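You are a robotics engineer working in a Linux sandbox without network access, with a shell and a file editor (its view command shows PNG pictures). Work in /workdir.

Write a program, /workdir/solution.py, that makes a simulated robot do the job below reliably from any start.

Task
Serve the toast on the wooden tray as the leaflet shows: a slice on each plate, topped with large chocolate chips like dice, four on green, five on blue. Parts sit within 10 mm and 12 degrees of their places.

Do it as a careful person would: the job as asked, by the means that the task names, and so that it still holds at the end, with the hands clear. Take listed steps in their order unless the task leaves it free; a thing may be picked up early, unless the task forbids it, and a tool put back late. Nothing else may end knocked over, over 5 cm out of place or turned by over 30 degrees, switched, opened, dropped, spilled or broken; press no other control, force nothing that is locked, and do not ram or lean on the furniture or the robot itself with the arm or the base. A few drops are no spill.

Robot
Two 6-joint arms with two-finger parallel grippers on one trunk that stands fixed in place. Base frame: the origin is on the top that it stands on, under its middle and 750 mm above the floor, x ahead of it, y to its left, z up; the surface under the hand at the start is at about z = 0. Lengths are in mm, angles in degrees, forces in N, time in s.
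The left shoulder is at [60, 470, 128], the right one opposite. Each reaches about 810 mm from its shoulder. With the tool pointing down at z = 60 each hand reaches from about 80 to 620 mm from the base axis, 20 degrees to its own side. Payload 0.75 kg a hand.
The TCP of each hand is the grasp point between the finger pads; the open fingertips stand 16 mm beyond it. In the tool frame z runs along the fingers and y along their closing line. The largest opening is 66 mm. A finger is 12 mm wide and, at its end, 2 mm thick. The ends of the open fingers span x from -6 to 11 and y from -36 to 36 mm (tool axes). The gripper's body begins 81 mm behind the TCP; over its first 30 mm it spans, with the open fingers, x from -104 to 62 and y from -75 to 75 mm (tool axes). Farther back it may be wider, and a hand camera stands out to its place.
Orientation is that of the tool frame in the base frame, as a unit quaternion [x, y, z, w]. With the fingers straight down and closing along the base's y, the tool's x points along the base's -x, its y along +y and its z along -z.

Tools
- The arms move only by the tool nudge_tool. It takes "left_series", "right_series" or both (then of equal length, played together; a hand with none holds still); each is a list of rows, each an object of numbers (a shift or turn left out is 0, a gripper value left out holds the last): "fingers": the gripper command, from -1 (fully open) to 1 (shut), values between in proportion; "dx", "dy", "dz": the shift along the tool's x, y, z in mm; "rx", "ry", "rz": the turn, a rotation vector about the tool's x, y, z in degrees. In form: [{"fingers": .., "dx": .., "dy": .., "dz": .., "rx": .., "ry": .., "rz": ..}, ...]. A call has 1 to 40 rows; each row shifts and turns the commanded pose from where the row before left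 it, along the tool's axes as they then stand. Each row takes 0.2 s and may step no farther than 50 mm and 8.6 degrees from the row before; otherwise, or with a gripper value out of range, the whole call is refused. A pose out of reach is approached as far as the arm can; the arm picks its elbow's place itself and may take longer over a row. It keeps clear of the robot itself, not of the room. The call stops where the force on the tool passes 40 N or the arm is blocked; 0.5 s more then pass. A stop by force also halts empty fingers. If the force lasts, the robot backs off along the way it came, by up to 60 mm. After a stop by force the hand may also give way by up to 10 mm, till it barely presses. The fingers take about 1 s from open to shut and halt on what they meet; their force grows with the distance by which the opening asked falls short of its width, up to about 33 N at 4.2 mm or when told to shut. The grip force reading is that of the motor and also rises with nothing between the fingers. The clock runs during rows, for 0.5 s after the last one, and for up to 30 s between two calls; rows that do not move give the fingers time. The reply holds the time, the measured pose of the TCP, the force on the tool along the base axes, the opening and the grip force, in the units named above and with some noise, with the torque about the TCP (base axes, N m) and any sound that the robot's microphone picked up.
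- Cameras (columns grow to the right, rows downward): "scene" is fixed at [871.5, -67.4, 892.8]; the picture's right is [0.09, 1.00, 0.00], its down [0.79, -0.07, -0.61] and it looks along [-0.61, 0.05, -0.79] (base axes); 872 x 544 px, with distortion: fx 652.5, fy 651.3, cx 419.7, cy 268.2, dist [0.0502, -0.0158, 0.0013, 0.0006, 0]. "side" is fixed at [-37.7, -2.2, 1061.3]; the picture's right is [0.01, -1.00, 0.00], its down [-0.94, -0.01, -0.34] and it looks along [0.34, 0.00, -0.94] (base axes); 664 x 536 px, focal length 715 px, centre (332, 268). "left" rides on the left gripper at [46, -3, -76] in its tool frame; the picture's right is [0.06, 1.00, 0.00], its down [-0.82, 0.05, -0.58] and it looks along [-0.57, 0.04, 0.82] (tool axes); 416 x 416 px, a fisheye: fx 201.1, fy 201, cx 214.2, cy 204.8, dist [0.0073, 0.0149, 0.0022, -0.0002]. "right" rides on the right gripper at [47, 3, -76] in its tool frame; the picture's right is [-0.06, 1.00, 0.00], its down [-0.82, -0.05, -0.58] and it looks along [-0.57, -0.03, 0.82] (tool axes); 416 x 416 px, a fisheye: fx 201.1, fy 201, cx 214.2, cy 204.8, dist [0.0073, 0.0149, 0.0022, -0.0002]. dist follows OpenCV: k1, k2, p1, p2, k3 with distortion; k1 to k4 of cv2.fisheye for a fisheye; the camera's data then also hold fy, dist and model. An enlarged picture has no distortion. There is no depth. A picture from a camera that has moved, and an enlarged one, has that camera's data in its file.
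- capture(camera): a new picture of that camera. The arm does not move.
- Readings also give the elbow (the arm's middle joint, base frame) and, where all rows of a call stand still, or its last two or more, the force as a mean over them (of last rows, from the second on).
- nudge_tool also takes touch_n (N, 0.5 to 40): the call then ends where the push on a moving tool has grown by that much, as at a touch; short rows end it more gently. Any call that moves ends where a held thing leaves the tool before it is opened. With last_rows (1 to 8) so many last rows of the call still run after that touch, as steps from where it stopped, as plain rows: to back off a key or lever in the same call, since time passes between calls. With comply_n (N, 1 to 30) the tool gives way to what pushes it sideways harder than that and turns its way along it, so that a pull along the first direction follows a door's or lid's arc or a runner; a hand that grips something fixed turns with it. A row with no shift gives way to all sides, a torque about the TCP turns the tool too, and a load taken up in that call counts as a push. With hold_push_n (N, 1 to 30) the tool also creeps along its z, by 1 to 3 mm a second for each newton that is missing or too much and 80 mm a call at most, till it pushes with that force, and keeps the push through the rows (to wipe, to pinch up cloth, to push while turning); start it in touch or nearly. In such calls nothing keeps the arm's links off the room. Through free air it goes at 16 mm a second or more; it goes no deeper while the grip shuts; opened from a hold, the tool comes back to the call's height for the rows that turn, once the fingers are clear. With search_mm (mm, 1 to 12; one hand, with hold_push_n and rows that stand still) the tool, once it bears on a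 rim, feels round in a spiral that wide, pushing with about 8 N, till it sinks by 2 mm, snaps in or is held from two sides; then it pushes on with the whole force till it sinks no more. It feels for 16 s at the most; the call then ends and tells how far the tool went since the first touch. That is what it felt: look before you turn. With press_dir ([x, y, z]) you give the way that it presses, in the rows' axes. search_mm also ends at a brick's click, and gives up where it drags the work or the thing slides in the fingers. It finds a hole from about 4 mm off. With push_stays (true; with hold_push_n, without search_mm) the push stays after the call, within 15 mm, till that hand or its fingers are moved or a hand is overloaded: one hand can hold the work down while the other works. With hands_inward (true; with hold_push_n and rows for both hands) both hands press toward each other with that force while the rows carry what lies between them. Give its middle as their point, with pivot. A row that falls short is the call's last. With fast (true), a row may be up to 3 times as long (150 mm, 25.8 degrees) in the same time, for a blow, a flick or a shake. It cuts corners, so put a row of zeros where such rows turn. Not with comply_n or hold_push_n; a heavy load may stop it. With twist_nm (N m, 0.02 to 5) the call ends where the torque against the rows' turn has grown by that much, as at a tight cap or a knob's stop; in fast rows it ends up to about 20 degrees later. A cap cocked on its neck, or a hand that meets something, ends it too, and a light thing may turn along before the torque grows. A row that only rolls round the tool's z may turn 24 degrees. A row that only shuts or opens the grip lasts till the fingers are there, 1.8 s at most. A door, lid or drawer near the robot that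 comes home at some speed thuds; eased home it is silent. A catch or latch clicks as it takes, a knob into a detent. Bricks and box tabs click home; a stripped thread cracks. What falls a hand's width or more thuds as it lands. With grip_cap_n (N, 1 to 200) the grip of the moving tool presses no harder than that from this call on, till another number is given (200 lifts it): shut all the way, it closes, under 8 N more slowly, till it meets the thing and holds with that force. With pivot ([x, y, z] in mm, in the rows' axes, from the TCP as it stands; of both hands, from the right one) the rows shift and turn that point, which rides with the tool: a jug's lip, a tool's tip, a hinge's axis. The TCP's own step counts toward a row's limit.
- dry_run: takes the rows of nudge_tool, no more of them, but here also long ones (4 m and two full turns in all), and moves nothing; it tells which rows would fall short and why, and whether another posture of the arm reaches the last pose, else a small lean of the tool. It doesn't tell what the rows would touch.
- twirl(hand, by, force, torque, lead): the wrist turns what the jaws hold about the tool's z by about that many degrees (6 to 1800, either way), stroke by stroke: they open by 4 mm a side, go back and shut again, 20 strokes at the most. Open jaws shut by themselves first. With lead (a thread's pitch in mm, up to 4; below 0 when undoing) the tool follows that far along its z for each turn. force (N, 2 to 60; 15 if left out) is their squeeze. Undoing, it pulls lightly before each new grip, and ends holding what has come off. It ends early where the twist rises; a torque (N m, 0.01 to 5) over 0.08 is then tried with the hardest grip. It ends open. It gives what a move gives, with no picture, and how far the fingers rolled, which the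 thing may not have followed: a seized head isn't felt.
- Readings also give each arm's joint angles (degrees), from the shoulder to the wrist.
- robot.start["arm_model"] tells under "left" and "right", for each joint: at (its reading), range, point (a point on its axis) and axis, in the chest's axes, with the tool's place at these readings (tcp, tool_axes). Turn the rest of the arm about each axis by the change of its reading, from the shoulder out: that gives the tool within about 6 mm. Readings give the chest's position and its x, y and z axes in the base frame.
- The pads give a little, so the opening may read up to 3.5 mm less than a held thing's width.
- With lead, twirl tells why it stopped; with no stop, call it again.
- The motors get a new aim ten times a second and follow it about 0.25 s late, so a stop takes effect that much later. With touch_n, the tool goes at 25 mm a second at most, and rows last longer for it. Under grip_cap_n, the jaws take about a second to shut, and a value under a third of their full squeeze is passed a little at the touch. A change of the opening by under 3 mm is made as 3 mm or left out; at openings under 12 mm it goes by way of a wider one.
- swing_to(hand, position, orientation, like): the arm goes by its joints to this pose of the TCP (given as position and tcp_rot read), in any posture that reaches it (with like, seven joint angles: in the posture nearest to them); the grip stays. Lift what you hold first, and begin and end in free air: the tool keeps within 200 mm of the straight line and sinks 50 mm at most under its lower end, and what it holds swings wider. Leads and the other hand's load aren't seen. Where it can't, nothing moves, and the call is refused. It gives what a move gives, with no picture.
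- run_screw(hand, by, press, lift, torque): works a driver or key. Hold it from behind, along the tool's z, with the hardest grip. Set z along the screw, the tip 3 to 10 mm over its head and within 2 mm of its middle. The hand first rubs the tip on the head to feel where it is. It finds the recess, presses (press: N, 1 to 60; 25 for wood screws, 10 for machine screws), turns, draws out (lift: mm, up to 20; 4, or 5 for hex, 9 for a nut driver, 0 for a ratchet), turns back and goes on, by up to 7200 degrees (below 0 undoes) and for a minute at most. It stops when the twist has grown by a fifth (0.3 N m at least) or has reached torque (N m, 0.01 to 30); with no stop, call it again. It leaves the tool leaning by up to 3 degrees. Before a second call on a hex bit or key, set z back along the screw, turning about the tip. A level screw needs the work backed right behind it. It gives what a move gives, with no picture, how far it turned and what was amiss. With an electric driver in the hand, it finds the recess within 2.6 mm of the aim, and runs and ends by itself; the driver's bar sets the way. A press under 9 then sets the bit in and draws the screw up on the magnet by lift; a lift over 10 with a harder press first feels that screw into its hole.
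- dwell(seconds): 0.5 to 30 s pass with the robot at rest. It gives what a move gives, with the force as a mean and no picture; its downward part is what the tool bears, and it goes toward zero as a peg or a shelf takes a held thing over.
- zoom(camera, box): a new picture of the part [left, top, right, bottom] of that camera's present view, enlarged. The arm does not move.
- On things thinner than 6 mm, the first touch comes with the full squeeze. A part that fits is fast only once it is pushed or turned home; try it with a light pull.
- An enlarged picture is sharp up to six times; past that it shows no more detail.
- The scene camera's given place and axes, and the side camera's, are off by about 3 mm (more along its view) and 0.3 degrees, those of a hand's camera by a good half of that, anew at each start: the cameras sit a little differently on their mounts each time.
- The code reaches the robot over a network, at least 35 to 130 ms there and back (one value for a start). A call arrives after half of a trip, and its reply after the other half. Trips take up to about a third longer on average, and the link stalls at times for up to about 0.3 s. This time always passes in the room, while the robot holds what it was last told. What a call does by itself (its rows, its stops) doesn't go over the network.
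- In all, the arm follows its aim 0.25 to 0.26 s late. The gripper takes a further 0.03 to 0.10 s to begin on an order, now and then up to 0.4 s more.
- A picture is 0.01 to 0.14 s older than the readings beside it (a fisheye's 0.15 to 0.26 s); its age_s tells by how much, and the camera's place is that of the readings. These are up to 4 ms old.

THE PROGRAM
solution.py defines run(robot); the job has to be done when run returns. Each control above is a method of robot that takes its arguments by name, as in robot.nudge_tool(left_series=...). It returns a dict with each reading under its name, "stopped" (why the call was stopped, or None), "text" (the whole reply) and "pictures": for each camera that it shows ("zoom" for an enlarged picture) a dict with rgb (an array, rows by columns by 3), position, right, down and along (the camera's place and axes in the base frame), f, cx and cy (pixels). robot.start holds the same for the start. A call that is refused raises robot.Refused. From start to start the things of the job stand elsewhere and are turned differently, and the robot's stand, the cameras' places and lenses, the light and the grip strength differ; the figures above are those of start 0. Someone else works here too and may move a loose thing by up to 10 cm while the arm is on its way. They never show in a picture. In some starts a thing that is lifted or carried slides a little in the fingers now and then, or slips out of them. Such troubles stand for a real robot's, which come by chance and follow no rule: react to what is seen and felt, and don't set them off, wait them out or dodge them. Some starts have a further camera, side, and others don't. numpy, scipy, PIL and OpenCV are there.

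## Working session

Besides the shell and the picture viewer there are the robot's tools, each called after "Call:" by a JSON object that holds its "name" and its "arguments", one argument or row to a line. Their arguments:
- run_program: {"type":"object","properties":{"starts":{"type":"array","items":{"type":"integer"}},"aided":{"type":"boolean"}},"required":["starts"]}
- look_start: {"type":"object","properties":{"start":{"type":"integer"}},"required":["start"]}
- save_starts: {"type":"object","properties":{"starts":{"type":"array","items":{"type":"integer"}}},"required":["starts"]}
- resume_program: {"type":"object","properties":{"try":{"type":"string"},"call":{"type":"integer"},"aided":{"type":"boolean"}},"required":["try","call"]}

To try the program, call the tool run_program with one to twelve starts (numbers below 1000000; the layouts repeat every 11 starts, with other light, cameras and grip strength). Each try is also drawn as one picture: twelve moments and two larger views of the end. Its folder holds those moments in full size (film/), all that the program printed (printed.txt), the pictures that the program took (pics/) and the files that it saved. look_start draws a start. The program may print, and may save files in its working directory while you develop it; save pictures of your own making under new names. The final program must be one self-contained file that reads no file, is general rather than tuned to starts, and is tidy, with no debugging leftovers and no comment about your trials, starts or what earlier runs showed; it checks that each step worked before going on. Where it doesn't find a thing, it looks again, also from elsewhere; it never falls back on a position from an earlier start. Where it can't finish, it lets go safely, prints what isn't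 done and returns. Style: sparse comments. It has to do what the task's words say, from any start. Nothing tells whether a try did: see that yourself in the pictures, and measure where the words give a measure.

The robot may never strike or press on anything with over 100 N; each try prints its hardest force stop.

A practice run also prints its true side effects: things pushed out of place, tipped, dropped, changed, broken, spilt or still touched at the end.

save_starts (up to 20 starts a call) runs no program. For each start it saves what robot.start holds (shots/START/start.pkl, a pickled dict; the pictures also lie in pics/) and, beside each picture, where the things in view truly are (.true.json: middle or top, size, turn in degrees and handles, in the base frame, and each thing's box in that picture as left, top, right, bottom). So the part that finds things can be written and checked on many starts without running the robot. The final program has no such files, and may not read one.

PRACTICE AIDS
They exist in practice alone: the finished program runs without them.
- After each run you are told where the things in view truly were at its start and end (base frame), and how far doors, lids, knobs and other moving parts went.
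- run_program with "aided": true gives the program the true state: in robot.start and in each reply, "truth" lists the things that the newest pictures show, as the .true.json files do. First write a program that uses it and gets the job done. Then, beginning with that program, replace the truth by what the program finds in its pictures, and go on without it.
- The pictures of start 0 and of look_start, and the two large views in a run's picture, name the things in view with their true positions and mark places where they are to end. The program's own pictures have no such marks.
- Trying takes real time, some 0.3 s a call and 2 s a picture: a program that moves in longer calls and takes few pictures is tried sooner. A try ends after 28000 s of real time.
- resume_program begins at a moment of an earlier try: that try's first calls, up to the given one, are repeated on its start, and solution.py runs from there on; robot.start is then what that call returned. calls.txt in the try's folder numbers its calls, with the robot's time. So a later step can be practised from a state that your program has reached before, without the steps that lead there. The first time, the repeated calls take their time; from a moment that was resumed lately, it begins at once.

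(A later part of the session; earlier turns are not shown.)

```bash
cd /workdir && cat src/70_*.py
```

```text
# The job

# For the left hand; the right one mirrors them.
REST = ((300, 440, 300), 0, 0)
LOOKOUTS = [((240, 250, 330), -70, 0), ((200, 200, 330), -25, 32), ((330, 360, 330), -20, 0),
            ((90, 230, 330), -85, 0), ((350, 200, 300), -45, 15)]
TOLERANCE, TURN_TOLERANCE = 10.0, 12.0
ATTEMPTS = 7

# A way to pick or place: how easy it is, tool poses in free air before and after, and its terms.
Option = collections.namedtuple('Option', 'ease before after terms')
Goal = collections.namedtuple('Goal', 'text miss limit step')
Plan = collections.namedtuple('Plan', 'merit arm pick place', defaults=(0.0, None, None, None))


def best(plans):
    return max(plans, key=lambda plan: plan.merit, default=Plan())


class Hands(Scene):
    """Moving, looking and holding, whatever the thing."""

    def go(self, arm, pose, opening=None):
        arm.sync()
        load = arm.load.corners(inv(arm.at()) @ arm.load.at()) if arm.load else None
        room = Room(self, arm, max(arm.opening, opening or 0), load=load)
        path = room.route(arm.at(), pose, 16 if arm.load else 26)
        if path is None:
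            raise Trouble(f'the {arm.side} arm has no clear way')
        arm.follow(path, opening)

    def station(self, spot, arms=None):
        (x, y, z), heading, lean = spot
        for arm in sorted(arms or self.arms, key=lambda arm: arm.sign * arm.at()[1, 3]):
            pose = aimed((x, y * arm.sign, z), heading * arm.sign, lean)
            if not arm.load and norm(untwist(inv(pose) @ arm.at())) > 25:
                self.go(arm, pose, FULLY_OPEN)

    def tour(self):
        """What all cameras show from one lookout after another."""
        for spot in LOOKOUTS:
            self.station(spot)
            yield zip(*map(self.look, self.fixed + [arm.camera for arm in self.arms]))

    def survey(self):
        """Look till every thing has been seen."""
        unseen = [t for t in self.things if t.parent is not self.rack and not t.held()]
        needless = [self.leaflet] + [self.rack] * (not self.rack.filled())
        unseen = [t for t in unseen if not (t.known and t in needless)]
        for count, (views, verdicts) in enumerate(self.tour()):
            for thing in list(unseen):
                verdict = [seen.get(thing) for seen in verdicts]
                if not any(verdict) and False in verdict:
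                    thing.known = False
                ready = not thing.known and (count or thing.rank < Rack.rank)
                if any(verdict) or ready and self.find(thing, views):
                    unseen.remove(thing)
            if not unseen:
                return
        missing = [thing.name for thing in unseen if not thing.known and thing not in needless]
        if missing:
            raise Trouble('not found: ' + ', '.join(missing))

    def see(self, camera, *needed):
        """Look, and make sure that the needed things are there and nothing has been moved."""
        before = {t: t.at() for t in self.things if t.known and not t.held()}
        view, seen = self.look(camera)
        for thing, pose in before.items():
            if norm((thing.at() - pose)[:3, 3]) > 15:
                raise Trouble(f'the {thing.name} has moved')
        for thing in needed:
            if not seen.get(thing, True):
                raise Trouble(f'the {thing.name} is not where it was')
        return view

    def transfer(self, arm, thing, picks, places):
        """The best pair of a pick and a place that clear ways lead to."""
        def merit(pair):
            way = arm.joints(pair[0].after) - arm.joints(pair[1].before)
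            return pair[0].ease * pair[1].ease * math.exp(-norm(way) / 600)

        pairs = [(a, b) for a in picks if a.ease for b in places if b.ease]
        pairs.sort(key=merit)
        for _ in range(10):
            if not pairs:
                break
            pick, place = pairs.pop()
            loaded = Room(self, arm, 15, without=[thing], load=thing.corners(inv(pick.terms)))
            if not arm.load and not Room(self, arm, FULLY_OPEN).route(arm.at(), pick.before, 40):
                pairs = [pair for pair in pairs if pair[0] is not pick]
            elif loaded.route(pick.after, place.before, 40):
                return Plan(merit((pick, place)), arm, pick, place)
        return Plan()

    def approach(self, thing, planner, opening):
        self.station(REST)
        plan = planner()
        if not plan.merit:
            raise Trouble(f'the {thing.name} cannot be reached')
        self.go(plan.arm, plan.pick.before, opening)
        return plan.arm, plan.pick.terms

    def pinch(self, arm, thing, widths, openings=(0,), force=200):
        """Shut to one opening after another till the thing is held."""
        wide = arm.opening
        for opening in openings:
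            arm.fingers(opening, force)
            if arm.hold() > 1.1 and widths[0] < arm.opening < widths[1]:
                arm.load, thing.handled = thing, True
                return
            arm.fingers(wide)
        raise Trouble(f'the fingers missed the {thing.name}')

    def carry(self, arm, places):
        """Take the load to the best of the places."""
        held = Option(1.0, arm.at(), arm.at(), inv(arm.load.at()) @ arm.at())
        plan = self.transfer(arm, arm.load, [held], places)
        if not plan.merit:
            raise Trouble(f'the {arm.load.name} cannot be brought to its place')
        self.go(arm, plan.place.before)
        if not arm.holding():
            raise Trouble(f'the {arm.load.name} has slipped out')
        return plan.place.terms

    def release(self, arm):
        """Open the fingers where they are; what they held has to be found anew."""
        arm.fingers(min(FULLY_OPEN, arm.opening + 14))
        if arm.load:
            arm.load.put(arm.load.at(), np.zeros(6))
            arm.load.known, arm.load = False, None

    def withdraw(self, arm):
        """Get a hand away from the things after a step was broken off."""
        if (arm.hold() < 0.5 or not arm.load) and arm.opening < 17:
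            self.release(arm)
        room = Room(self, arm, arm.opening)
        for distance, height in ((0 if arm.load else 30, 0), (0, 40), (0, 40)):
            pose = up(back(arm.at(), distance), height)
            if room.clearance(arm.angles()) < 60 and joint_room(arm.joints(pose)) > -5:
                arm.slide(pose, 8)

    def let_go(self, arm):
        """Set a load down on whatever is below it."""
        if arm.load:
            room = Room(self, arm, arm.opening, load=arm.load.corners(inv(arm.at()) @ arm.load.at()))
            poses = [up(arm.at(), -depth) for depth in range(0, 600, 3)]
            arm.slide(next(pose for pose in poses if room.clearance(arm.joints(pose)) < 3), 6)
            self.release(arm)
        self.withdraw(arm)


class Job(Hands):
    def __init__(self, robot):
        super().__init__(robot)
        self.end = 0
        self.served = {}
        self.attempts = collections.Counter()
        self.accepted = set()

    # Plates

    def plate_place(self, name):
        return self.tray.at() @ Rz(self.end) @ move(PLATE_PLACES[name], 0, TRAY_FLOOR)

    def plate_miss(self, name):
        plate = self.plates[name]
        if not plate.known or plate.held():
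            return math.inf
        off = inv(self.plate_place(name)) @ plate.at()
        return max(norm(off[:3, 3]) / TOLERANCE, tilt(off) / TURN_TOLERANCE)

    def rim_options(self, arm, plate, pose, grip):
        room = Room(self, arm, RIM_OPENING, touching=(GROUND, plate), without=[plate])
        options = []
        for heading in range(0, 360, 10):
            tool = pose @ Rz(heading) @ grip
            ease = room.ease(tool, back(tool, 15), up(tool, 55), up(back(tool, 45), 70))
            options.append(Option(ease, up(back(tool, 45), 70), up(tool, 55), Rz(heading) @ grip))
        return options

    def plate_places(self, arm, name, grip):
        options = self.rim_options(arm, self.plates[name], self.plate_place(name), grip)
        return [option._replace(before=option.after) for option in options]

    def plan_plate(self, name):
        plate = self.plates[name]
        return best(self.transfer(arm, plate, self.rim_options(arm, plate, plate.at(), grip),
                                  self.plate_places(arm, name, grip))
                    for arm in self.arms for grip in map(rim_grip, (90, -90)))

    def pick_plate(self, name):
        plate = self.plates[name]
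        arm, grip = self.approach(plate, lambda: self.plan_plate(name), RIM_OPENING)
        self.see(arm.camera, plate)
        arm.slide(back(plate.at() @ grip, 40))
        arm.arrive(back(plate.at() @ grip, 24), 1.5)
        self.see(arm.camera, plate)
        arm.slide(back(plate.at() @ grip, 17))
        arm.arrive(plate.at() @ grip, 3)
        self.pinch(arm, plate, (1, 8))
        droop = about(apply(arm.at(), PINCH), 11 * unit(np.cross([0, 0, 1], arm.at()[:3, 2])))
        plate.put(droop @ plate.at(), [3, 3, 6, 4, 4, 0], arm)
        arm.grip = grip
        arm.slide(up(arm.at(), 55), 8)
        self.see(arm.camera, plate)

    def set_plate(self, name):
        plate = self.plates[name]
        if not plate.held():
            self.pick_plate(name)
        arm = plate.parent
        grip = self.carry(arm, self.plate_places(arm, name, arm.grip))
        for camera in self.fixed:
            self.see(camera)
        self.belief.loosen(plate.index, [4, 4, 4, 3, 3, 0])
        self.see(arm.camera, plate)
        droop = tilt(plate.at()) * unit(np.cross(plate.at()[:3, 2], [0, 0, 1]))
        level = about(apply(arm.at(), PINCH), droop) @ plate.at()
        slip = (level - arm.at() @ inv(grip))[:2, 3]
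        tool = move(*-slip * (norm(slip) > 8)) @ self.plate_place(name) @ grip
        arm.settle(up(tool, 45), 1.5)
        arm.arrive(up(tool, 2), 2)
        arm.fingers(RIM_OPENING)
        arm.settle(up(tool, 2), 2)
        arm.load = None
        plate.put(self.plate_place(name), [6, 6, 0.5, 0.3, 0.3, 0], self.tray)
        arm.slide(back(arm.at(), 40), 8)
        arm.slide(up(arm.at(), 60))
        self.see(arm.camera, plate)

    # Slices

    def slice_place(self, name):
        """Between the place on the tray and the middle of the plate as it stands."""
        place, plate = self.plate_place(name), self.plates[name]
        return move(*(plate.at() - place)[:2, 3] * 0.6, SLICE_ON_PLATE) @ place

    def slice_miss(self, name):
        toast = self.served.get(name)
        if not toast or not toast.known or toast.held():
            return math.inf
        off = untwist(inv(up(self.plate_place(name), SLICE_ON_PLATE)) @ toast.at())
        on_plate = norm((toast.at() - self.plates[name].at())[:2, 3])
        return max(norm(off[:3]) / TOLERANCE, on_plate / TOLERANCE, norm(off[3:]) / TURN_TOLERANCE)

    def slice_places(self, arm, name, toast, grip):
        narrow, wide = (Room(self, arm, opening, (GROUND, self.plates[name]), [toast])
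                        for opening in (15, FULLY_OPEN))
        options = []
        for face, slope in itertools.product((0, 180), (37, 45, 53)):
            stood, *open_poses = [self.slice_place(name) @ pose
                                  for pose in laying(Ry(face) @ grip, slope)]
            ease = min(narrow.ease(stood, up(stood, 40)), wide.ease(stood, *open_poses))
            options.append(Option(ease * (1.3 - slope / 100), up(stood, 40), None, (face, slope)))
        return options

    def plan_slice(self, name, toast):
        plans = []
        for arm in self.arms:
            room = Room(self, arm, 30, without=[toast])
            for side, roll in itertools.product(range(-90, 91, 15), (0, 180)):
                grip = face_grip(side, roll)
                tool = toast.at() @ grip
                ease = room.ease(tool, back(tool, 70), up(tool, 60))
                ease *= math.cos(math.radians(wrap(4 * side) / 4)) ** 3
                if ease:
                    pick = Option(ease, back(tool, 70), up(tool, 60), grip)
                    places = self.slice_places(arm, name, toast, grip)
                    plans.append(self.transfer(arm, toast, [pick], places))
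        return best(plans)

    def pick_slice(self, name):
        self.station(REST)
        plans = {t: self.plan_slice(name, t) for t in self.rack.slices if t.parent is self.rack}
        if not plans:
            raise Trouble('no slice is left in the rack')
        toast = max(plans, key=lambda t: plans[t].merit)
        arm, grip = self.approach(toast, lambda: plans[toast], 30)
        self.see(arm.camera, self.rack)
        arm.arrive(back(toast.at() @ grip, 32), 2)
        self.see(arm.camera, self.rack)
        arm.arrive(toast.at() @ grip, 1)
        self.pinch(arm, toast, (8, 14), SOFT_OPENINGS)
        toast.put(toast.at(), [2, 2, 1, 2, 2, 2], arm)
        toast.known, self.served[name] = True, toast
        arm.slide(up(arm.at(), 60), 8)

    def lay_slice(self, name):
        toast = self.served[name]
        arm = toast.parent
        face, slope = self.carry(arm, self.slice_places(arm, name, toast, inv(toast.at()) @ arm.at()))
        toast.put(toast.at() @ Ry(face), [4, 4, 1, 1.5, 1.5, 4], arm)
        for camera in [arm.camera] + self.fixed:
            self.see(camera)
        stood, *open_poses = [self.slice_place(name) @ pose
                              for pose in laying(inv(toast.at()) @ arm.at(), slope)]
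        arm.arrive(up(stood, 3), 2)
        arm.fingers(22)
        arm.load = None
        toast.put(self.slice_place(name), toast.play, self.tray)
        arm.fingers(FULLY_OPEN)
        for pose in open_poses:
            arm.slide(pose, 6)
        self.inspect(arm, toast)

    def push_slice(self, name):
        toast = self.served[name]

        def plans():
            tips = TIP + np.outer([-1, 1], [0, PUSH_OPENING / 2, 0])
            for arm in self.arms:
                room = Room(self, arm, PUSH_OPENING, (GROUND, self.plates[name], toast))
                for terms in itertools.product(range(0, 360, 90), (-20, 0, 12, 25, 40), (0, 180)):
                    touch = edge_touch(*terms)
                    start, end = toast.at() @ touch, self.slice_place(name) @ touch
                    outward = (toast.at() @ Rz(terms[0]))[:3, 1]
                    gain = max(0, *(apply(start, tips) - apply(end, tips)) @ outward)
                    ease = room.ease(start, end, up(start, 50)) * (1 - abs(terms[1] - 12) / 60)
                    option = Option(ease, up(move(*6 * outward) @ start, 50), None, (touch, outward))
                    yield Plan(gain * ease ** 0.3, arm, option)

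        arm, (touch, outward) = self.approach(toast, lambda: best(plans()), PUSH_OPENING)
        self.see(arm.camera, toast)
        start = move(*6 * outward) @ toast.at() @ touch
        arm.arrive(up(start, 12), 1.5)
        arm.slide(up(start, 2), 6)
        arm.slide(self.slice_place(name) @ touch, 3)
        arm.slide(up(move(*4 * outward) @ arm.at(), 4), 6)
        toast.put(toast.at() @ twist(0.7 * untwist(inv(toast.at()) @ self.slice_place(name))),
                  toast.play, self.tray)
        self.inspect(arm, toast)

    def set_slice(self, name):
        toast = self.served.get(name)
        if not toast:
            self.pick_slice(name)
        if self.served[name].held():
            self.lay_slice(name)
        elif self.slice_miss(name) < 4:
            self.push_slice(name)
        else:
            raise Trouble('the slice lies where it cannot be gripped')

    def inspect(self, arm, surface):
        """Look at a thing and the chips on it from straight above."""
        arm.slide(up(arm.at(), max(0, 80 - arm.at()[2, 3])))
        room, middle = Room(self, arm, FULLY_OPEN), surface.at()[:3, 3]
        heading = bearing(middle - arm.base[:3, 3])
        poses = {lean: aimed(middle, heading, lean) @ move(-25, 0, -100) for lean in (0, 10, 20, 30)}
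        self.go(arm, poses[max(poses, key=lambda k: room.ease(poses[k]) * (60 - k))], FULLY_OPEN)
        view, seen = self.look(arm.camera)
        if not seen.get(surface):
            raise Trouble(f'the {surface.name} is not where it should be')
        self.sight_chips(view, surface)

    def check_slices(self):
        for toast in self.served.values():
            self.inspect(self.chip_arm(), toast)

    # Chips

    def chip_arm(self):
        """The arm by the dish, with the other one out of its way."""
        arm = min(self.arms, key=lambda arm: norm((arm.base - self.dish.at())[:3, 3]))
        self.station(REST, [self.other(arm)])
        return arm

    def chip_place(self, name, spot):
        """In the slice's frame: between the place on the tray and the one on the slice."""
        planned = apply(inv(self.served[name].at()) @ self.plate_place(name), (*spot, SLICE_ON_PLATE))
        return np.r_[(planned[:2] + spot) / 2, Slice.floor]

    def chip_miss(self, name, spot):
        if self.slice_miss(name) == math.inf:
            return math.inf
        misses = [norm(chip - self.chip_place(name, spot)) for chip in self.served[name].chips]
        return min(misses, default=math.inf) / TOLERANCE

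    def spare_chips(self, name, spot):
        """Chips that hold no other place, stray ones first."""
        for surface in [*self.served.values(), *self.plates.values(), self.tray, self.table, self.dish]:
            taken = [self.chip_place(n, s) for n, toast in self.served.items() if toast is surface
                     for s in CHIP_PLACES[n] if (n, s) != (name, spot)]
            for chip in surface.chips:
                if all(norm(chip - place) > TOLERANCE for place in taken):
                    yield surface, chip

    def chip_options(self, arm, surface, point, grip):
        room = Room(self, arm, CHIP_OPENING, (GROUND, surface))
        others = [apply(surface.at(), chip) for chip in surface.chips if norm(chip - point) > 3]
        point = apply(surface.at(), point)
        options = []
        for heading in range(0, 360, 15):
            tool = move(*point) @ Rz(heading) @ grip
            tips = apply(tool, np.vstack(finger_pair(CHIP_OPENING, [5])))
            gap = min([norm(tips - other).min() for other in others] + [16])
            ease = room.ease(up(tool, 5), up(tool, 45)) * max(0.01, gap / 8 - 1)
            options.append(Option(ease, up(tool, 45), up(tool, 45), Rz(heading) @ grip))
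        return options

    def plan_chip(self, source, target):
        plans = []
        for arm, lean in itertools.product(self.arms, (0, 12, 24, 36)):
            grip = chip_grip(lean)
            picks, places = (self.chip_options(arm, *spot, grip) for spot in (source, target))
            plan = self.transfer(arm, self.chip, picks, places)
            plans.append(plan._replace(merit=plan.merit * (1 - lean / 50) ** 2))
        return best(plans)

    def hunt_chips(self, name, spot):
        self.check_slices()
        tour = self.tour()
        while not any(self.spare_chips(name, spot)) and (sight := next(tour, None)):
            views, _ = sight
            for surface in [*self.plates.values(), self.tray, self.table, self.dish]:
                self.sight_strays(views, surface)
        self.station(REST)

    def pick_chip(self, name, spot):
        arm = self.chip_arm()
        if not any(self.spare_chips(name, spot)):
            self.inspect(arm, self.dish)
        if not any(self.spare_chips(name, spot)):
            self.hunt_chips(name, spot)
        surface, chip = next(self.spare_chips(name, spot), (None, None))
        if not surface:
            raise Trouble('no spare chip is to be seen')
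        plan = self.plan_chip((surface, chip), (self.served[name], self.chip_place(name, spot)))
        if not plan.merit:
            raise Trouble('the chip cannot be reached')
        arm, grip = plan.arm, plan.pick.terms
        self.station(REST, [self.other(arm)])
        self.go(arm, plan.pick.before, CHIP_OPENING)
        self.sight_chips(self.see(arm.camera, surface), surface)
        surface.chips.sort(key=lambda other: norm(other - chip))
        if not surface.chips or norm(surface.chips[0] - chip) > 12:
            raise Trouble('the chip is not where it was')
        foot = move(*apply(surface.at(), surface.chips.pop(0)))
        arm.arrive(up(foot @ grip, 12), 1.2)
        arm.arrive(foot @ grip, 1.5)
        self.pinch(arm, self.chip, (9, 19), force=6)
        self.chip.put(foot, np.zeros(6), arm)
        arm.grip = grip
        arm.slide(up(arm.at(), 45), 10)

    def set_chip(self, name, spot):
        if not self.chip.held():
            self.pick_chip(name, spot)
        arm, toast = self.chip.parent, self.served[name]
        grip = self.carry(arm, self.chip_options(arm, toast, self.chip_place(name, spot), arm.grip))
        self.see(arm.camera, toast)
        tool = move(*apply(toast.at(), self.chip_place(name, spot))) @ grip
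        arm.arrive(up(tool, 9), 1.2)
        arm.slide(up(tool, 1), 6)
        arm.fingers(CHIP_OPENING)
        arm.load = None
        self.chip.put(tool, np.zeros(6))
        self.inspect(arm, toast)

    # The whole

    def end_merit(self, end):
        """How well the arms can serve with the tray taken this way round; its ends are alike."""
        self.end = end
        standing = {name: plate.rest for name, plate in self.plates.items()}
        merits = []
        for name, plate in self.plates.items():
            merits.append(self.plan_plate(name).merit)
            plate.rest = self.plate_place(name) @ inv(plate.at()) @ plate.rest
        merits += [best(self.plan_slice(name, t) for t in self.rack.slices).merit for name in standing]
        for name, plate in self.plates.items():
            plate.rest = standing[name]
        as_pictured = self.plate_place('green')[0, 1] > 0.7
        return min(merits) * (3 if as_pictured else 1)

    def goals(self):
        """What is to be done, in the leaflet's order."""
        for name in PLATE_PLACES:
            yield Goal(f'{name} plate on the tray', self.plate_miss(name), 0.3,
                       functools.partial(self.set_plate, name))
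        for name in PLATE_PLACES:
            yield Goal(f'slice on the {name} plate', self.slice_miss(name), 0.6,
                       functools.partial(self.set_slice, name))
        for name, spots in CHIP_PLACES.items():
            for number, spot in enumerate(spots, 1):
                yield Goal(f'chip {number} on {name}', self.chip_miss(name, spot), 0.6,
                           functools.partial(self.set_chip, name, spot))

    def next_goal(self):
        """A part is held to well under the tolerance at first, and less strictly with each attempt."""
        for goal in self.goals():
            limit = 1 if goal.text in self.accepted else goal.limit + 0.1 * self.attempts[goal.text]
            if goal.miss > min(0.9, limit):
                self.accepted.discard(goal.text)
                return goal
            self.accepted.add(goal.text)
        return None

    def prepare(self):
        for arm in self.arms:
            self.sight_fingers(self.view(arm.camera))
        self.survey()
        blue, green = sorted(self.plates.values(), key=lambda plate: np.median(plate.hues))
        self.plates = {'green': green, 'blue': blue}
        for name, plate in self.plates.items():
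            plate.name = name + ' plate'
        self.station(REST)
        self.end = max((0, 180), key=self.end_merit)

    def work(self):
        while goal := self.next_goal():
            self.attempts[goal.text] += 1
            if self.attempts[goal.text] > ATTEMPTS:
                raise Trouble(f'no success with: {goal.text}')
            try:
                goal.step()
            except (Trouble, self.robot.Refused) as trouble:
                print(f'{goal.text}: {trouble}; looking again')
                for arm in self.arms:
                    with contextlib.suppress(Trouble):
                        self.withdraw(arm)
                self.survey()

    def serve(self):
        self.prepare()
        while self.next_goal():
            self.work()
            self.check_slices()


def run(robot):
    job = Job(robot)
    try:
        job.serve()
    except (Trouble, robot.Refused) as trouble:
        print(f'Stopped: {trouble}')
    for arm in job.arms:
        with contextlib.suppress(Trouble, robot.Refused):
            job.let_go(arm)
            job.station(REST, [arm])
    undone = [goal.text for goal in job.goals() if goal.miss > 1]
    print('Not done: ' + ', '.join(undone) if undone else 'The toast is served.')
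```

```bash
cd /workdir && cat src/10_*.py src/20_*.py src/40_*.py
```

```text
"""Serve toast on the tray: two plates, a slice on each, and chocolate chips like dice.

Poses are 4x4 matrices; lengths are in mm and angles in degrees.
"""
import collections
import contextlib
import functools
import itertools
import math
import time

import cv2
import numpy as np
from scipy.spatial.transform import Rotation


class Trouble(Exception):
    """A step did not work."""


# Geometry

def move(x=0.0, y=0.0, z=0.0):
    T = np.eye(4)
    T[:3, 3] = x, y, z
    return T


def turn(i, j, angle):
    T = np.eye(4)
    T[i, i] = T[j, j] = math.cos(math.radians(angle))
    T[j, i] = math.sin(math.radians(angle))
    T[i, j] = -T[j, i]
    return T


def Rx(angle):
    return turn(1, 2, angle)


def Ry(angle):
    return turn(2, 0, angle)


def Rz(angle):
    return turn(0, 1, angle)


def inv(T):
    U = np.eye(4)
    U[:3, :3] = T[:3, :3].T
    U[:3, 3] = -U[:3, :3] @ T[:3, 3]
    return U


def twist(v):
    T = move(*v[:3])
    T[:3, :3] = cv2.Rodrigues(np.radians(v[3:6]))[0]
    return T


def untwist(T):
    return np.r_[T[:3, 3], Rotation.from_matrix(T[:3, :3]).as_rotvec(degrees=True)]


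def apply(T, points):
    return np.asarray(points) @ T[:3, :3].T + T[:3, 3]


def norm(v):
    return np.linalg.norm(v, axis=-1)


def unit(v):
    return v / (norm(v)[..., None] + 1e-12)


def bearing(v):
    return math.degrees(math.atan2(v[1], v[0]))


def tilt(T):
    return math.degrees(math.acos(min(1.0, max(-1.0, T[2, 2]))))


def wrap(angle):
    return (angle + 180) % 360 - 180


def ring(radius, z, count=72):
    a = (np.arange(count) + 0.5) * 2 * np.pi / count
    return np.c_[radius * np.cos(a), radius * np.sin(a), np.full(count, z)]


def rounded(half_x, half_y, radius, z):
    points = ring(radius, z, 32)
    return points + np.sign(points) * [half_x - radius, half_y - radius, 0]


def grid(xs, ys, zs):
    return np.stack(np.meshgrid(xs, ys, zs, indexing='ij'), -1).reshape(-1, 3).astype(float)


def linearise(function, x, states):
    value = function(x)
    slope = np.zeros((len(value), len(x)))
    for i in states:
        y = x.copy()
        y[i] += 0.01
        slope[:, i] = (function(y) - value) / 0.01
    return value, slope


class Belief:
    """One Gaussian over the errors of the arms, the cameras and the things' places."""

    def __init__(self):
        self.x = np.zeros(0)
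        self.P = np.zeros((0, 0))

    def add(self, sigma):
        index = len(self.x) + np.arange(len(sigma))
        self.x = np.pad(self.x, (0, len(sigma)))
        self.P = np.pad(self.P, (0, len(sigma)))
        self.loosen(index, sigma)
        return index

    def loosen(self, index, sigma):
        self.P[index, index] += np.square(sigma)

    def fade(self, index, keep, sigma):
        self.x[index] *= keep
        self.P[index] *= keep
        self.P[:, index] *= keep
        self.loosen(index, np.multiply(sigma, math.sqrt(1 - keep ** 2)))

    def spread(self, miss, states):
        value, slope = linearise(miss, self.x, states)
        return value, slope @ self.P @ slope.T

    def surprise(self, miss, states, weight):
        value, spread = self.spread(miss, states)
        return value @ np.linalg.solve(np.eye(len(value)) + weight @ spread, weight @ value)

    def fuse(self, miss, states, weight):
        x = self.x
        for _ in range(3):
            value, slope = linearise(miss, x, states)
            cross = self.P @ slope.T
            gain = cross @ np.linalg.solve(np.eye(len(value)) + weight @ slope @ cross, weight)
            x = self.x - gain @ (value + slope @ (self.x - x))
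        self.x = x
        self.P -= gain @ cross.T
        self.P = (self.P + self.P.T) / 2


class Frame:
    """An uncertain pose that rides on a parent: the room (None), an arm or another frame."""

    def __init__(self, belief, pose, sigma, parent=None):
        self.belief = belief
        self.index = belief.add(np.zeros(6))
        self.put(pose, sigma, parent)

    def put(self, pose, sigma, parent=None):
        self.parent = parent
        self.rest = inv(parent.at()) @ pose if parent else pose
        self.belief.fade(self.index, 0, sigma)

    def at(self, x=None):
        x = self.belief.x if x is None else x
        pose = self.rest @ twist(x[self.index])
        return self.parent.at(x) @ pose if self.parent else pose

    def states(self):
        return set(self.index) | (self.parent.states() if self.parent else set())


# The things

TRAY_FLOOR = 5.0
PLATE_RADIUS = 75.0
PLATE_RIM = 17.0
SLICE_ON_PLATE = 18.0
SLICE_THICKNESS = 12.0
SLICE_SIDE = np.array([(0, 57.4), (16, 55.3), (27, 49.6), (34.5, 42), (39, 30), (42.5, 10),
                       (43, -43), (42, -49), (37.5, -52.6)])
SLICE_OUTLINE = np.vstack([SLICE_SIDE, SLICE_SIDE[:0:-1] * [-1, 1]])
SLICE_IN_RACK = [move(x, 0, 64.6) @ Rz(90) @ Rx(90) for x in (-26, 26)]
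BOARD = Rz(-90) @ Rx(60)
# Strips across the leaflet: how far up, from where and to where.
BOARD_PRINTED = [(42, 62, 192), (92, 62, 192), (62, -85, 35), (92, -80, 40), (195, -190, -112)]
BOARD_BLANK = [(15, -90, 205), (125, -90, 50), (125, -205, -145), (150, -205, 95),
               (240, -205, 205)]

# The leaflet's plan: plates along the tray, chips about a slice's middle.
PLATE_PLACES = {'green': -81.0, 'blue': 81.0}
CORNERS = [(-24, 27), (24, 27), (-24, -27), (24, -27)]
CHIP_PLACES = {'green': CORNERS, 'blue': [(0, 0)] + CORNERS}

RESTING = np.array([1, 1, 0, 0, 0, 0.5])
LEVEL = np.array([0, 0, 0.3, 0.15, 0.15, 0])
ASKEW = np.array([0, 0, 6, 5, 5, 0])


def solid(pose, half, radius=0.0):
    """A box about the pose whose upright edges are rounded."""
    return pose, np.array(half, float), radius


def disc(radius, z):
    points = grid(np.arange(-radius, radius + 1, 5), np.arange(-radius, radius + 1, 5), [z])
    return points[norm(points[:, :2]) <= radius]


def within(outline, point):
    return cv2.pointPolygonTest(cv2.convexHull(np.float32(outline[:, :2])), point[:2], False) > 0


class Thing(Frame):
    hulls = ()
    solids = ()
    marks = None
    yaws = (0,)
    symmetric = False
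    colour = 'wood'
    rank = 0
    floor = 0.0
    lies_on = ()
    play = LEVEL + 10 * RESTING

    def __init__(self, belief, name):
        super().__init__(belief, np.eye(4), np.zeros(6))
        self.name = name
        self.known = self.handled = False
        self.hues = []
        self.chips = []

    def shapes(self):
        return self.hulls

    def template(self):
        """Groups of points that show the thing's colour (1) or do not (-1)."""
        return [(self.marks, 1)]

    def corners(self, pose):
        return apply(pose, self.hulls[0][::3])

    def held(self):
        return isinstance(self.parent, Arm)


class Tray(Thing):
    hulls = [np.vstack([rounded(172.5, 92.5, 15, 15.5), rounded(169.5, 89.5, 12, 0)])]
    solids = [solid(move(0, y, 8.5), (172.5, 3.5, 8.5)) for y in (-89, 89)]
    solids += [solid(move(x, 0, 8.5), (3.5, 92.5, 8.5)) for x in (-169, 169)]
    marks = grid(np.arange(-170, 171, 5), np.arange(-90, 91, 5), [10])
    yaws = range(-88, 90, 4)
    floor = TRAY_FLOOR


class Plate(Thing):
    hulls = [np.vstack([ring(PLATE_RADIUS, 17.5), ring(50, 0)])]
    solids = [solid(move(z=9.5), (75, 75, 9.5), 75)]
    marks = disc(75, 15)
    symmetric = True
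    colour = 'glaze'
    rank = 1
    floor = 6.0
    lies_on = (Tray,)
    play = np.array([10, 10, 1, 1, 1, 0])


class Dish(Thing):
    hulls = [np.vstack([ring(82, 30), ring(68, 3)])]
    solids = [solid(move(z=15.5), (83, 83, 15.5), 83)]
    marks = disc(80, 25)
    symmetric = True
    colour = 'yellow'
    rank = 1
    floor = 4.2
    play = LEVEL + [10, 10, 0, 0, 0, 0]


class Slice(Thing):
    hulls = [np.array([(x, y, z) for x, y in SLICE_OUTLINE for z in (-5.5, 5.5)])]
    solids = [solid(move(y=2.4), (43, 55, 6), 6)]
    marks = np.array([point for point in disc(70, 5) if within(SLICE_OUTLINE, point)])
    yaws = range(0, 360, 10)
    colour = 'toast'
    rank = 2
    floor = SLICE_THICKNESS / 2
    lies_on = (Tray, Plate)
    play = np.array([8, 8, 2, 3, 3, 6])


class Chip(Thing):
    hulls = [np.vstack([ring(8.5, 0, 12), ring(3, 11, 6)])]


class Table(Thing):
    hulls = [grid((-50, 680), (-560, 560), [0])]
    rank = -1


class Rack(Thing):
    hulls = [grid((-50, 50), (-50, 50), (0, 12))]
    solids = [solid(move(z=27.5), (50, 50, 27.5))]
    yaws = range(-90, 90, 6)
    rank = 3
    slices = ()

    def filled(self):
        return [s.rest for s in self.slices if s.parent is self]

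    def shapes(self):
        return self.hulls + [apply(T, Slice.hulls[0]) for T in self.filled()]

    def template(self):
        faces = Slice.marks[Slice.marks[:, 1] % 25 == 0] * [1, 1, 0]
        base = grid(range(-45, 46, 10), range(-45, 46, 10), [10])
        return [(np.vstack([base] + [apply(T, faces) for T in self.filled()]), 1)]


class Leaflet(Thing):
    hulls = [apply(BOARD, grid((-210, 210), (0, 305), (0, -3)))]
    solids = [solid(BOARD @ move(0, 152, -50), (210, 155, 50))]
    yaws = range(-15, 16, 3)
    colour = 'print'
    rank = 4

    def template(self):
        return [(apply(BOARD, [(u, v, 0) for v, a, b in strips for u in range(a, b, 5)]), sign)
                for strips, sign in ((BOARD_PRINTED, 1), (BOARD_BLANK, -1))]


# The arms

UPPER_ARM, FOREARM, HAND, BEND = 305.9, 300.0, 199.7, 11.31
JOINT_LOW = np.array([-165, -95, 35, -165, 14, -165])
JOINT_HIGH = np.array([165, 62, 160, 165, 120, 165])
DRIFT = np.array([0.25, 0.3, 0.4, 0.4, 0.5, 0.4])
FULLY_OPEN = 66.0
STILL = {'dx': 0.0}
TIP = np.array([4.3, 0.0, 16.0])
PINCH = TIP - [0, 0, 7]
HAND_BOXES = [((-30, -75, -111), (30, 75, -81)), ((-104, -22, -152), (-55, 22, -108)),
              ((40, -14, -95), (62, 14, -68)), ((-55, -35, -200), (40, 35, -111))]
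LINK_BOXES = [((-35, -35, 130), (35, 35, UPPER_ARM + 35)), ((-35, -35, 0), (35, 35, FOREARM + 25))]


def box_points(low, high, step):
    axes = [np.linspace(a, b, int(np.ceil((b - a) / step)) + 1) for a, b in zip(low, high)]
    points = grid(*axes)
    return points[((points == low) | (points == high)).sum(1) >= 2]


HAND_POINTS = np.vstack([box_points(*box, 25) for box in HAND_BOXES])
LINK_POINTS = [box_points(*box, 70) for box in LINK_BOXES]


def finger_pair(opening, depths):
    """Corners of both fingers at these distances behind their tips."""
    finger = np.vstack([grid((-0.4 - 0.18 * d, 9 + 0.26 * d), (0, 2.3 + 0.22 * d), [TIP[2] - d])
                        for d in depths]) + [0, opening / 2, 0]
    return [finger, finger * [1, -1, 1]]


class Arm:
    """Joint angles are those of a plain six-joint arm with the wrist bent one way only."""

    def __init__(self, robot, belief, side):
        self.robot, self.belief, self.side = robot, belief, side
        self.sign = 1 if side == 'left' else -1
        self.base = move(60, 470 * self.sign, 128)
        self.offset = belief.add([2, 1, 1.2, 4, 2.5, 3])
        self.sag = belief.add([0, 0.25, 0.4, 1.5, 1.5, 0])
        self.drift = belief.add(DRIFT)
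        self.load, self.grip = None, None
        self.q = None
        self.read(robot.start)
        self.lost()
        picture = robot.start['pictures'][side]
        tool = self.links(self.q)[2]
        self.mount = inv(tool) @ camera_pose(picture)
        self.camera = Camera(belief, side, self.at() @ self.mount, [1, 1, 2, .2, .2, .2], self)

    def links(self, q):
        upper = self.base @ Rz(q[0]) @ Ry(q[1] + BEND)
        fore = upper @ move(z=UPPER_ARM) @ Ry(q[2] - BEND)
        return upper, fore, fore @ move(z=FOREARM) @ Rz(q[3]) @ Ry(q[4]) @ Rz(q[5]) @ move(z=HAND)

    def joints(self, pose):
        """Joint angles for a tool pose; out of reach they come out beyond the limits."""
        wrist = pose[:3, 3] - HAND * pose[:3, 2] - self.base[:3, 3]
        c = (wrist @ wrist - UPPER_ARM ** 2 - FOREARM ** 2) / (2 * UPPER_ARM * FOREARM)
        elbow = math.acos(min(1.0, max(-1.0, c)))
        lean = 90 - bearing((norm(wrist[:2]), wrist[2]))
        lean -= bearing((UPPER_ARM + FOREARM * math.cos(elbow), FOREARM * math.sin(elbow)))
        elbow = math.degrees(elbow)
        M = inv(Rz(bearing(wrist)) @ Ry(lean + elbow)) @ pose
        return np.array([bearing(wrist), lean - BEND, elbow + BEND,
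                         bearing(M[:, 2]), tilt(M), bearing((-M[2, 0], M[2, 1]))])

    def torques(self, q):
        """What the arm's own weight puts on each joint, in N m."""
        upper, fore, tool = self.links(q)
        shoulder, elbow, wrist = upper[:3, 3], fore[:3, 3], tool[:3, 3] - HAND * tool[:3, 2]
        hand = 0.9 * 90 * tool[:3, 2]
        lower = hand + 1.3 * (wrist - elbow)
        whole = lower + 2.1 * (elbow - shoulder)
        pitch = (fore @ Rz(q[3]))[:3, 1]
        pairs = (whole, upper[:3, 1]), (lower, upper[:3, 1]), (hand, fore[:3, 2]), (hand, pitch)
        return 0.0098 * np.array([0] + [m[0] * a[1] - m[1] * a[0] for m, a in pairs] + [0])

    def error(self, x, torques):
        return x[self.offset] + x[self.drift] + x[self.sag] * torques

    def angles(self, x=None):
        return self.q + self.error(self.belief.x if x is None else x, self.weight)

    def at(self, x=None):
        return self.links(self.angles(x))[2]

    def states(self):
        return set(np.r_[self.offset, self.sag[1:5], self.drift])

    def boxes(self):
        upper, fore, tool = self.links(self.angles())
        half = self.opening / 2 + 15
        boxes = LINK_BOXES + HAND_BOXES + [((-20, -half, -81), (25, half, 16))]
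        return list(zip([upper, fore] + [tool] * 5, boxes))

    def read(self, reply):
        pose = move(*reply[self.side + '_position'])
        pose[:3, :3] = Rotation.from_quat(reply[self.side + '_tcp_rot']).as_matrix()
        self.opening = reply[self.side + '_opening']
        self.squeeze = reply[self.side + '_gripper_force']
        self.adopt(pose)

    def adopt(self, reading):
        q = self.joints(reading)
        if self.q is not None:
            self.belief.fade(self.drift, math.exp(-norm(wrap(q - self.q)) / 70), DRIFT)
        self.q, self.weight = q, self.torques(q)

    def lag(self, q, way):
        """How far the command has to lead the joints against sag and friction."""
        load = self.torques(q)[1]
        sag = np.array([0, -0.2 - 0.13 * load, -0.35, 0, -0.15, 0])
        return sag + way * [0.15, 0.13 + 0.083 * abs(load), 0.4, 0.1, 0.25, 0.1]

    def lost(self):
        """After a stop, the robot's commanded pose is known only roughly."""
        self.way, self.bias = np.zeros(6), np.zeros(6)
        self.aim = self.links(self.q + self.lag(self.q, self.way))[2]
        self.synced = False

    def sync(self):
        if not self.synced:
            orientation = Rotation.from_matrix(self.aim[:3, :3]).as_quat().tolist()
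            try:
                self.read(self.robot.swing_to(hand=self.side, position=self.aim[:3, 3].tolist(),
                                              orientation=orientation))
                self.synced = True
            except self.robot.Refused:
                pass

    def order(self, rows, **options):
        reply = self.robot.nudge_tool(**{self.side + '_series': rows}, **options)
        self.read(reply)
        if reply['stopped']:
            self.lost()
        return reply['stopped']

    def send(self, rows):
        for i in range(0, len(rows), 40):
            if reason := self.order(rows[i:i + 40]):
                raise Trouble(reason)

    def follow(self, path, opening=None):
        """Go through true joint angles, one row each."""
        rows, last = [], self.q
        for angles in path:
            wanted = angles - self.error(self.belief.x, self.torques(angles))
            self.way = np.clip(self.way + (wanted - last) / 0.08, -1, 1)
            aim = self.links(wanted + self.lag(wanted, self.way) + self.bias)[2]
            count = 1 + int(max(norm(untwist(inv(self.aim) @ aim).reshape(2, 3)) / [45, 8]))
            for left in range(count, 0, -1):
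                step = untwist(inv(self.aim) @ aim) / left
                rows.append(dict(zip(('dx', 'dy', 'dz', 'rx', 'ry', 'rz'), step.tolist())))
                self.aim = self.aim @ twist(step)
            last = wanted
        if opening is not None:
            rows[0]['fingers'] = 1 - 2 * opening / FULLY_OPEN
        self.send(rows + [STILL])
        self.bias = np.clip(self.bias + 0.8 * (last - self.q), -2, 2)

    def line(self, start, end, step):
        """Joint angles along a straight move that eases in and out."""
        shift, spin = end[:3, 3] - start[:3, 3], untwist(inv(start) @ end)[3:]
        count = 1 + int(1.3 * max(norm(shift), 5 * norm(spin)) / step)
        return [self.joints(move(*t * shift) @ start @ twist(np.r_[0, 0, 0, t * spin]))
                for t in eased(count)]

    def slide(self, pose, step=12, opening=None):
        self.follow(self.line(self.at(), pose, step), opening)

    def settle(self, pose, within=0.8):
        for _ in range(4):
            if norm(self.at()[:3, 3] - pose[:3, 3]) < within:
                break
            self.slide(pose)

    def arrive(self, pose, within=0.8):
        """Stop a little short first, so that friction is met the same way at the end."""
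        gap = self.at()[:3, 3] - pose[:3, 3]
        if norm(gap) > 9:
            self.slide(move(*6 * unit(gap)) @ pose)
        self.slide(pose)
        self.settle(pose, within)

    def fingers(self, opening, force=None):
        options = {'grip_cap_n': force} if force else {}
        self.order([{'fingers': 1 - 2 * opening / FULLY_OPEN}, STILL], **options)

    def hold(self):
        """The force on what is between the fingers, once it has come to rest."""
        forces = []
        while len(forces) < 3 or np.ptp(forces[-3:]) > 2 and len(forces) < 10:
            self.order([STILL])
            forces.append(self.squeeze if self.opening > 1 else 0)
        return np.mean(forces[-3:])

    def holding(self):
        return self.opening > 1 and (self.squeeze > 1 or self.hold() > 0.5)


def eased(count):
    t = np.arange(1, count + 1) / count
    return t - 0.4 * np.sin(2 * np.pi * t) / (2 * np.pi)
```

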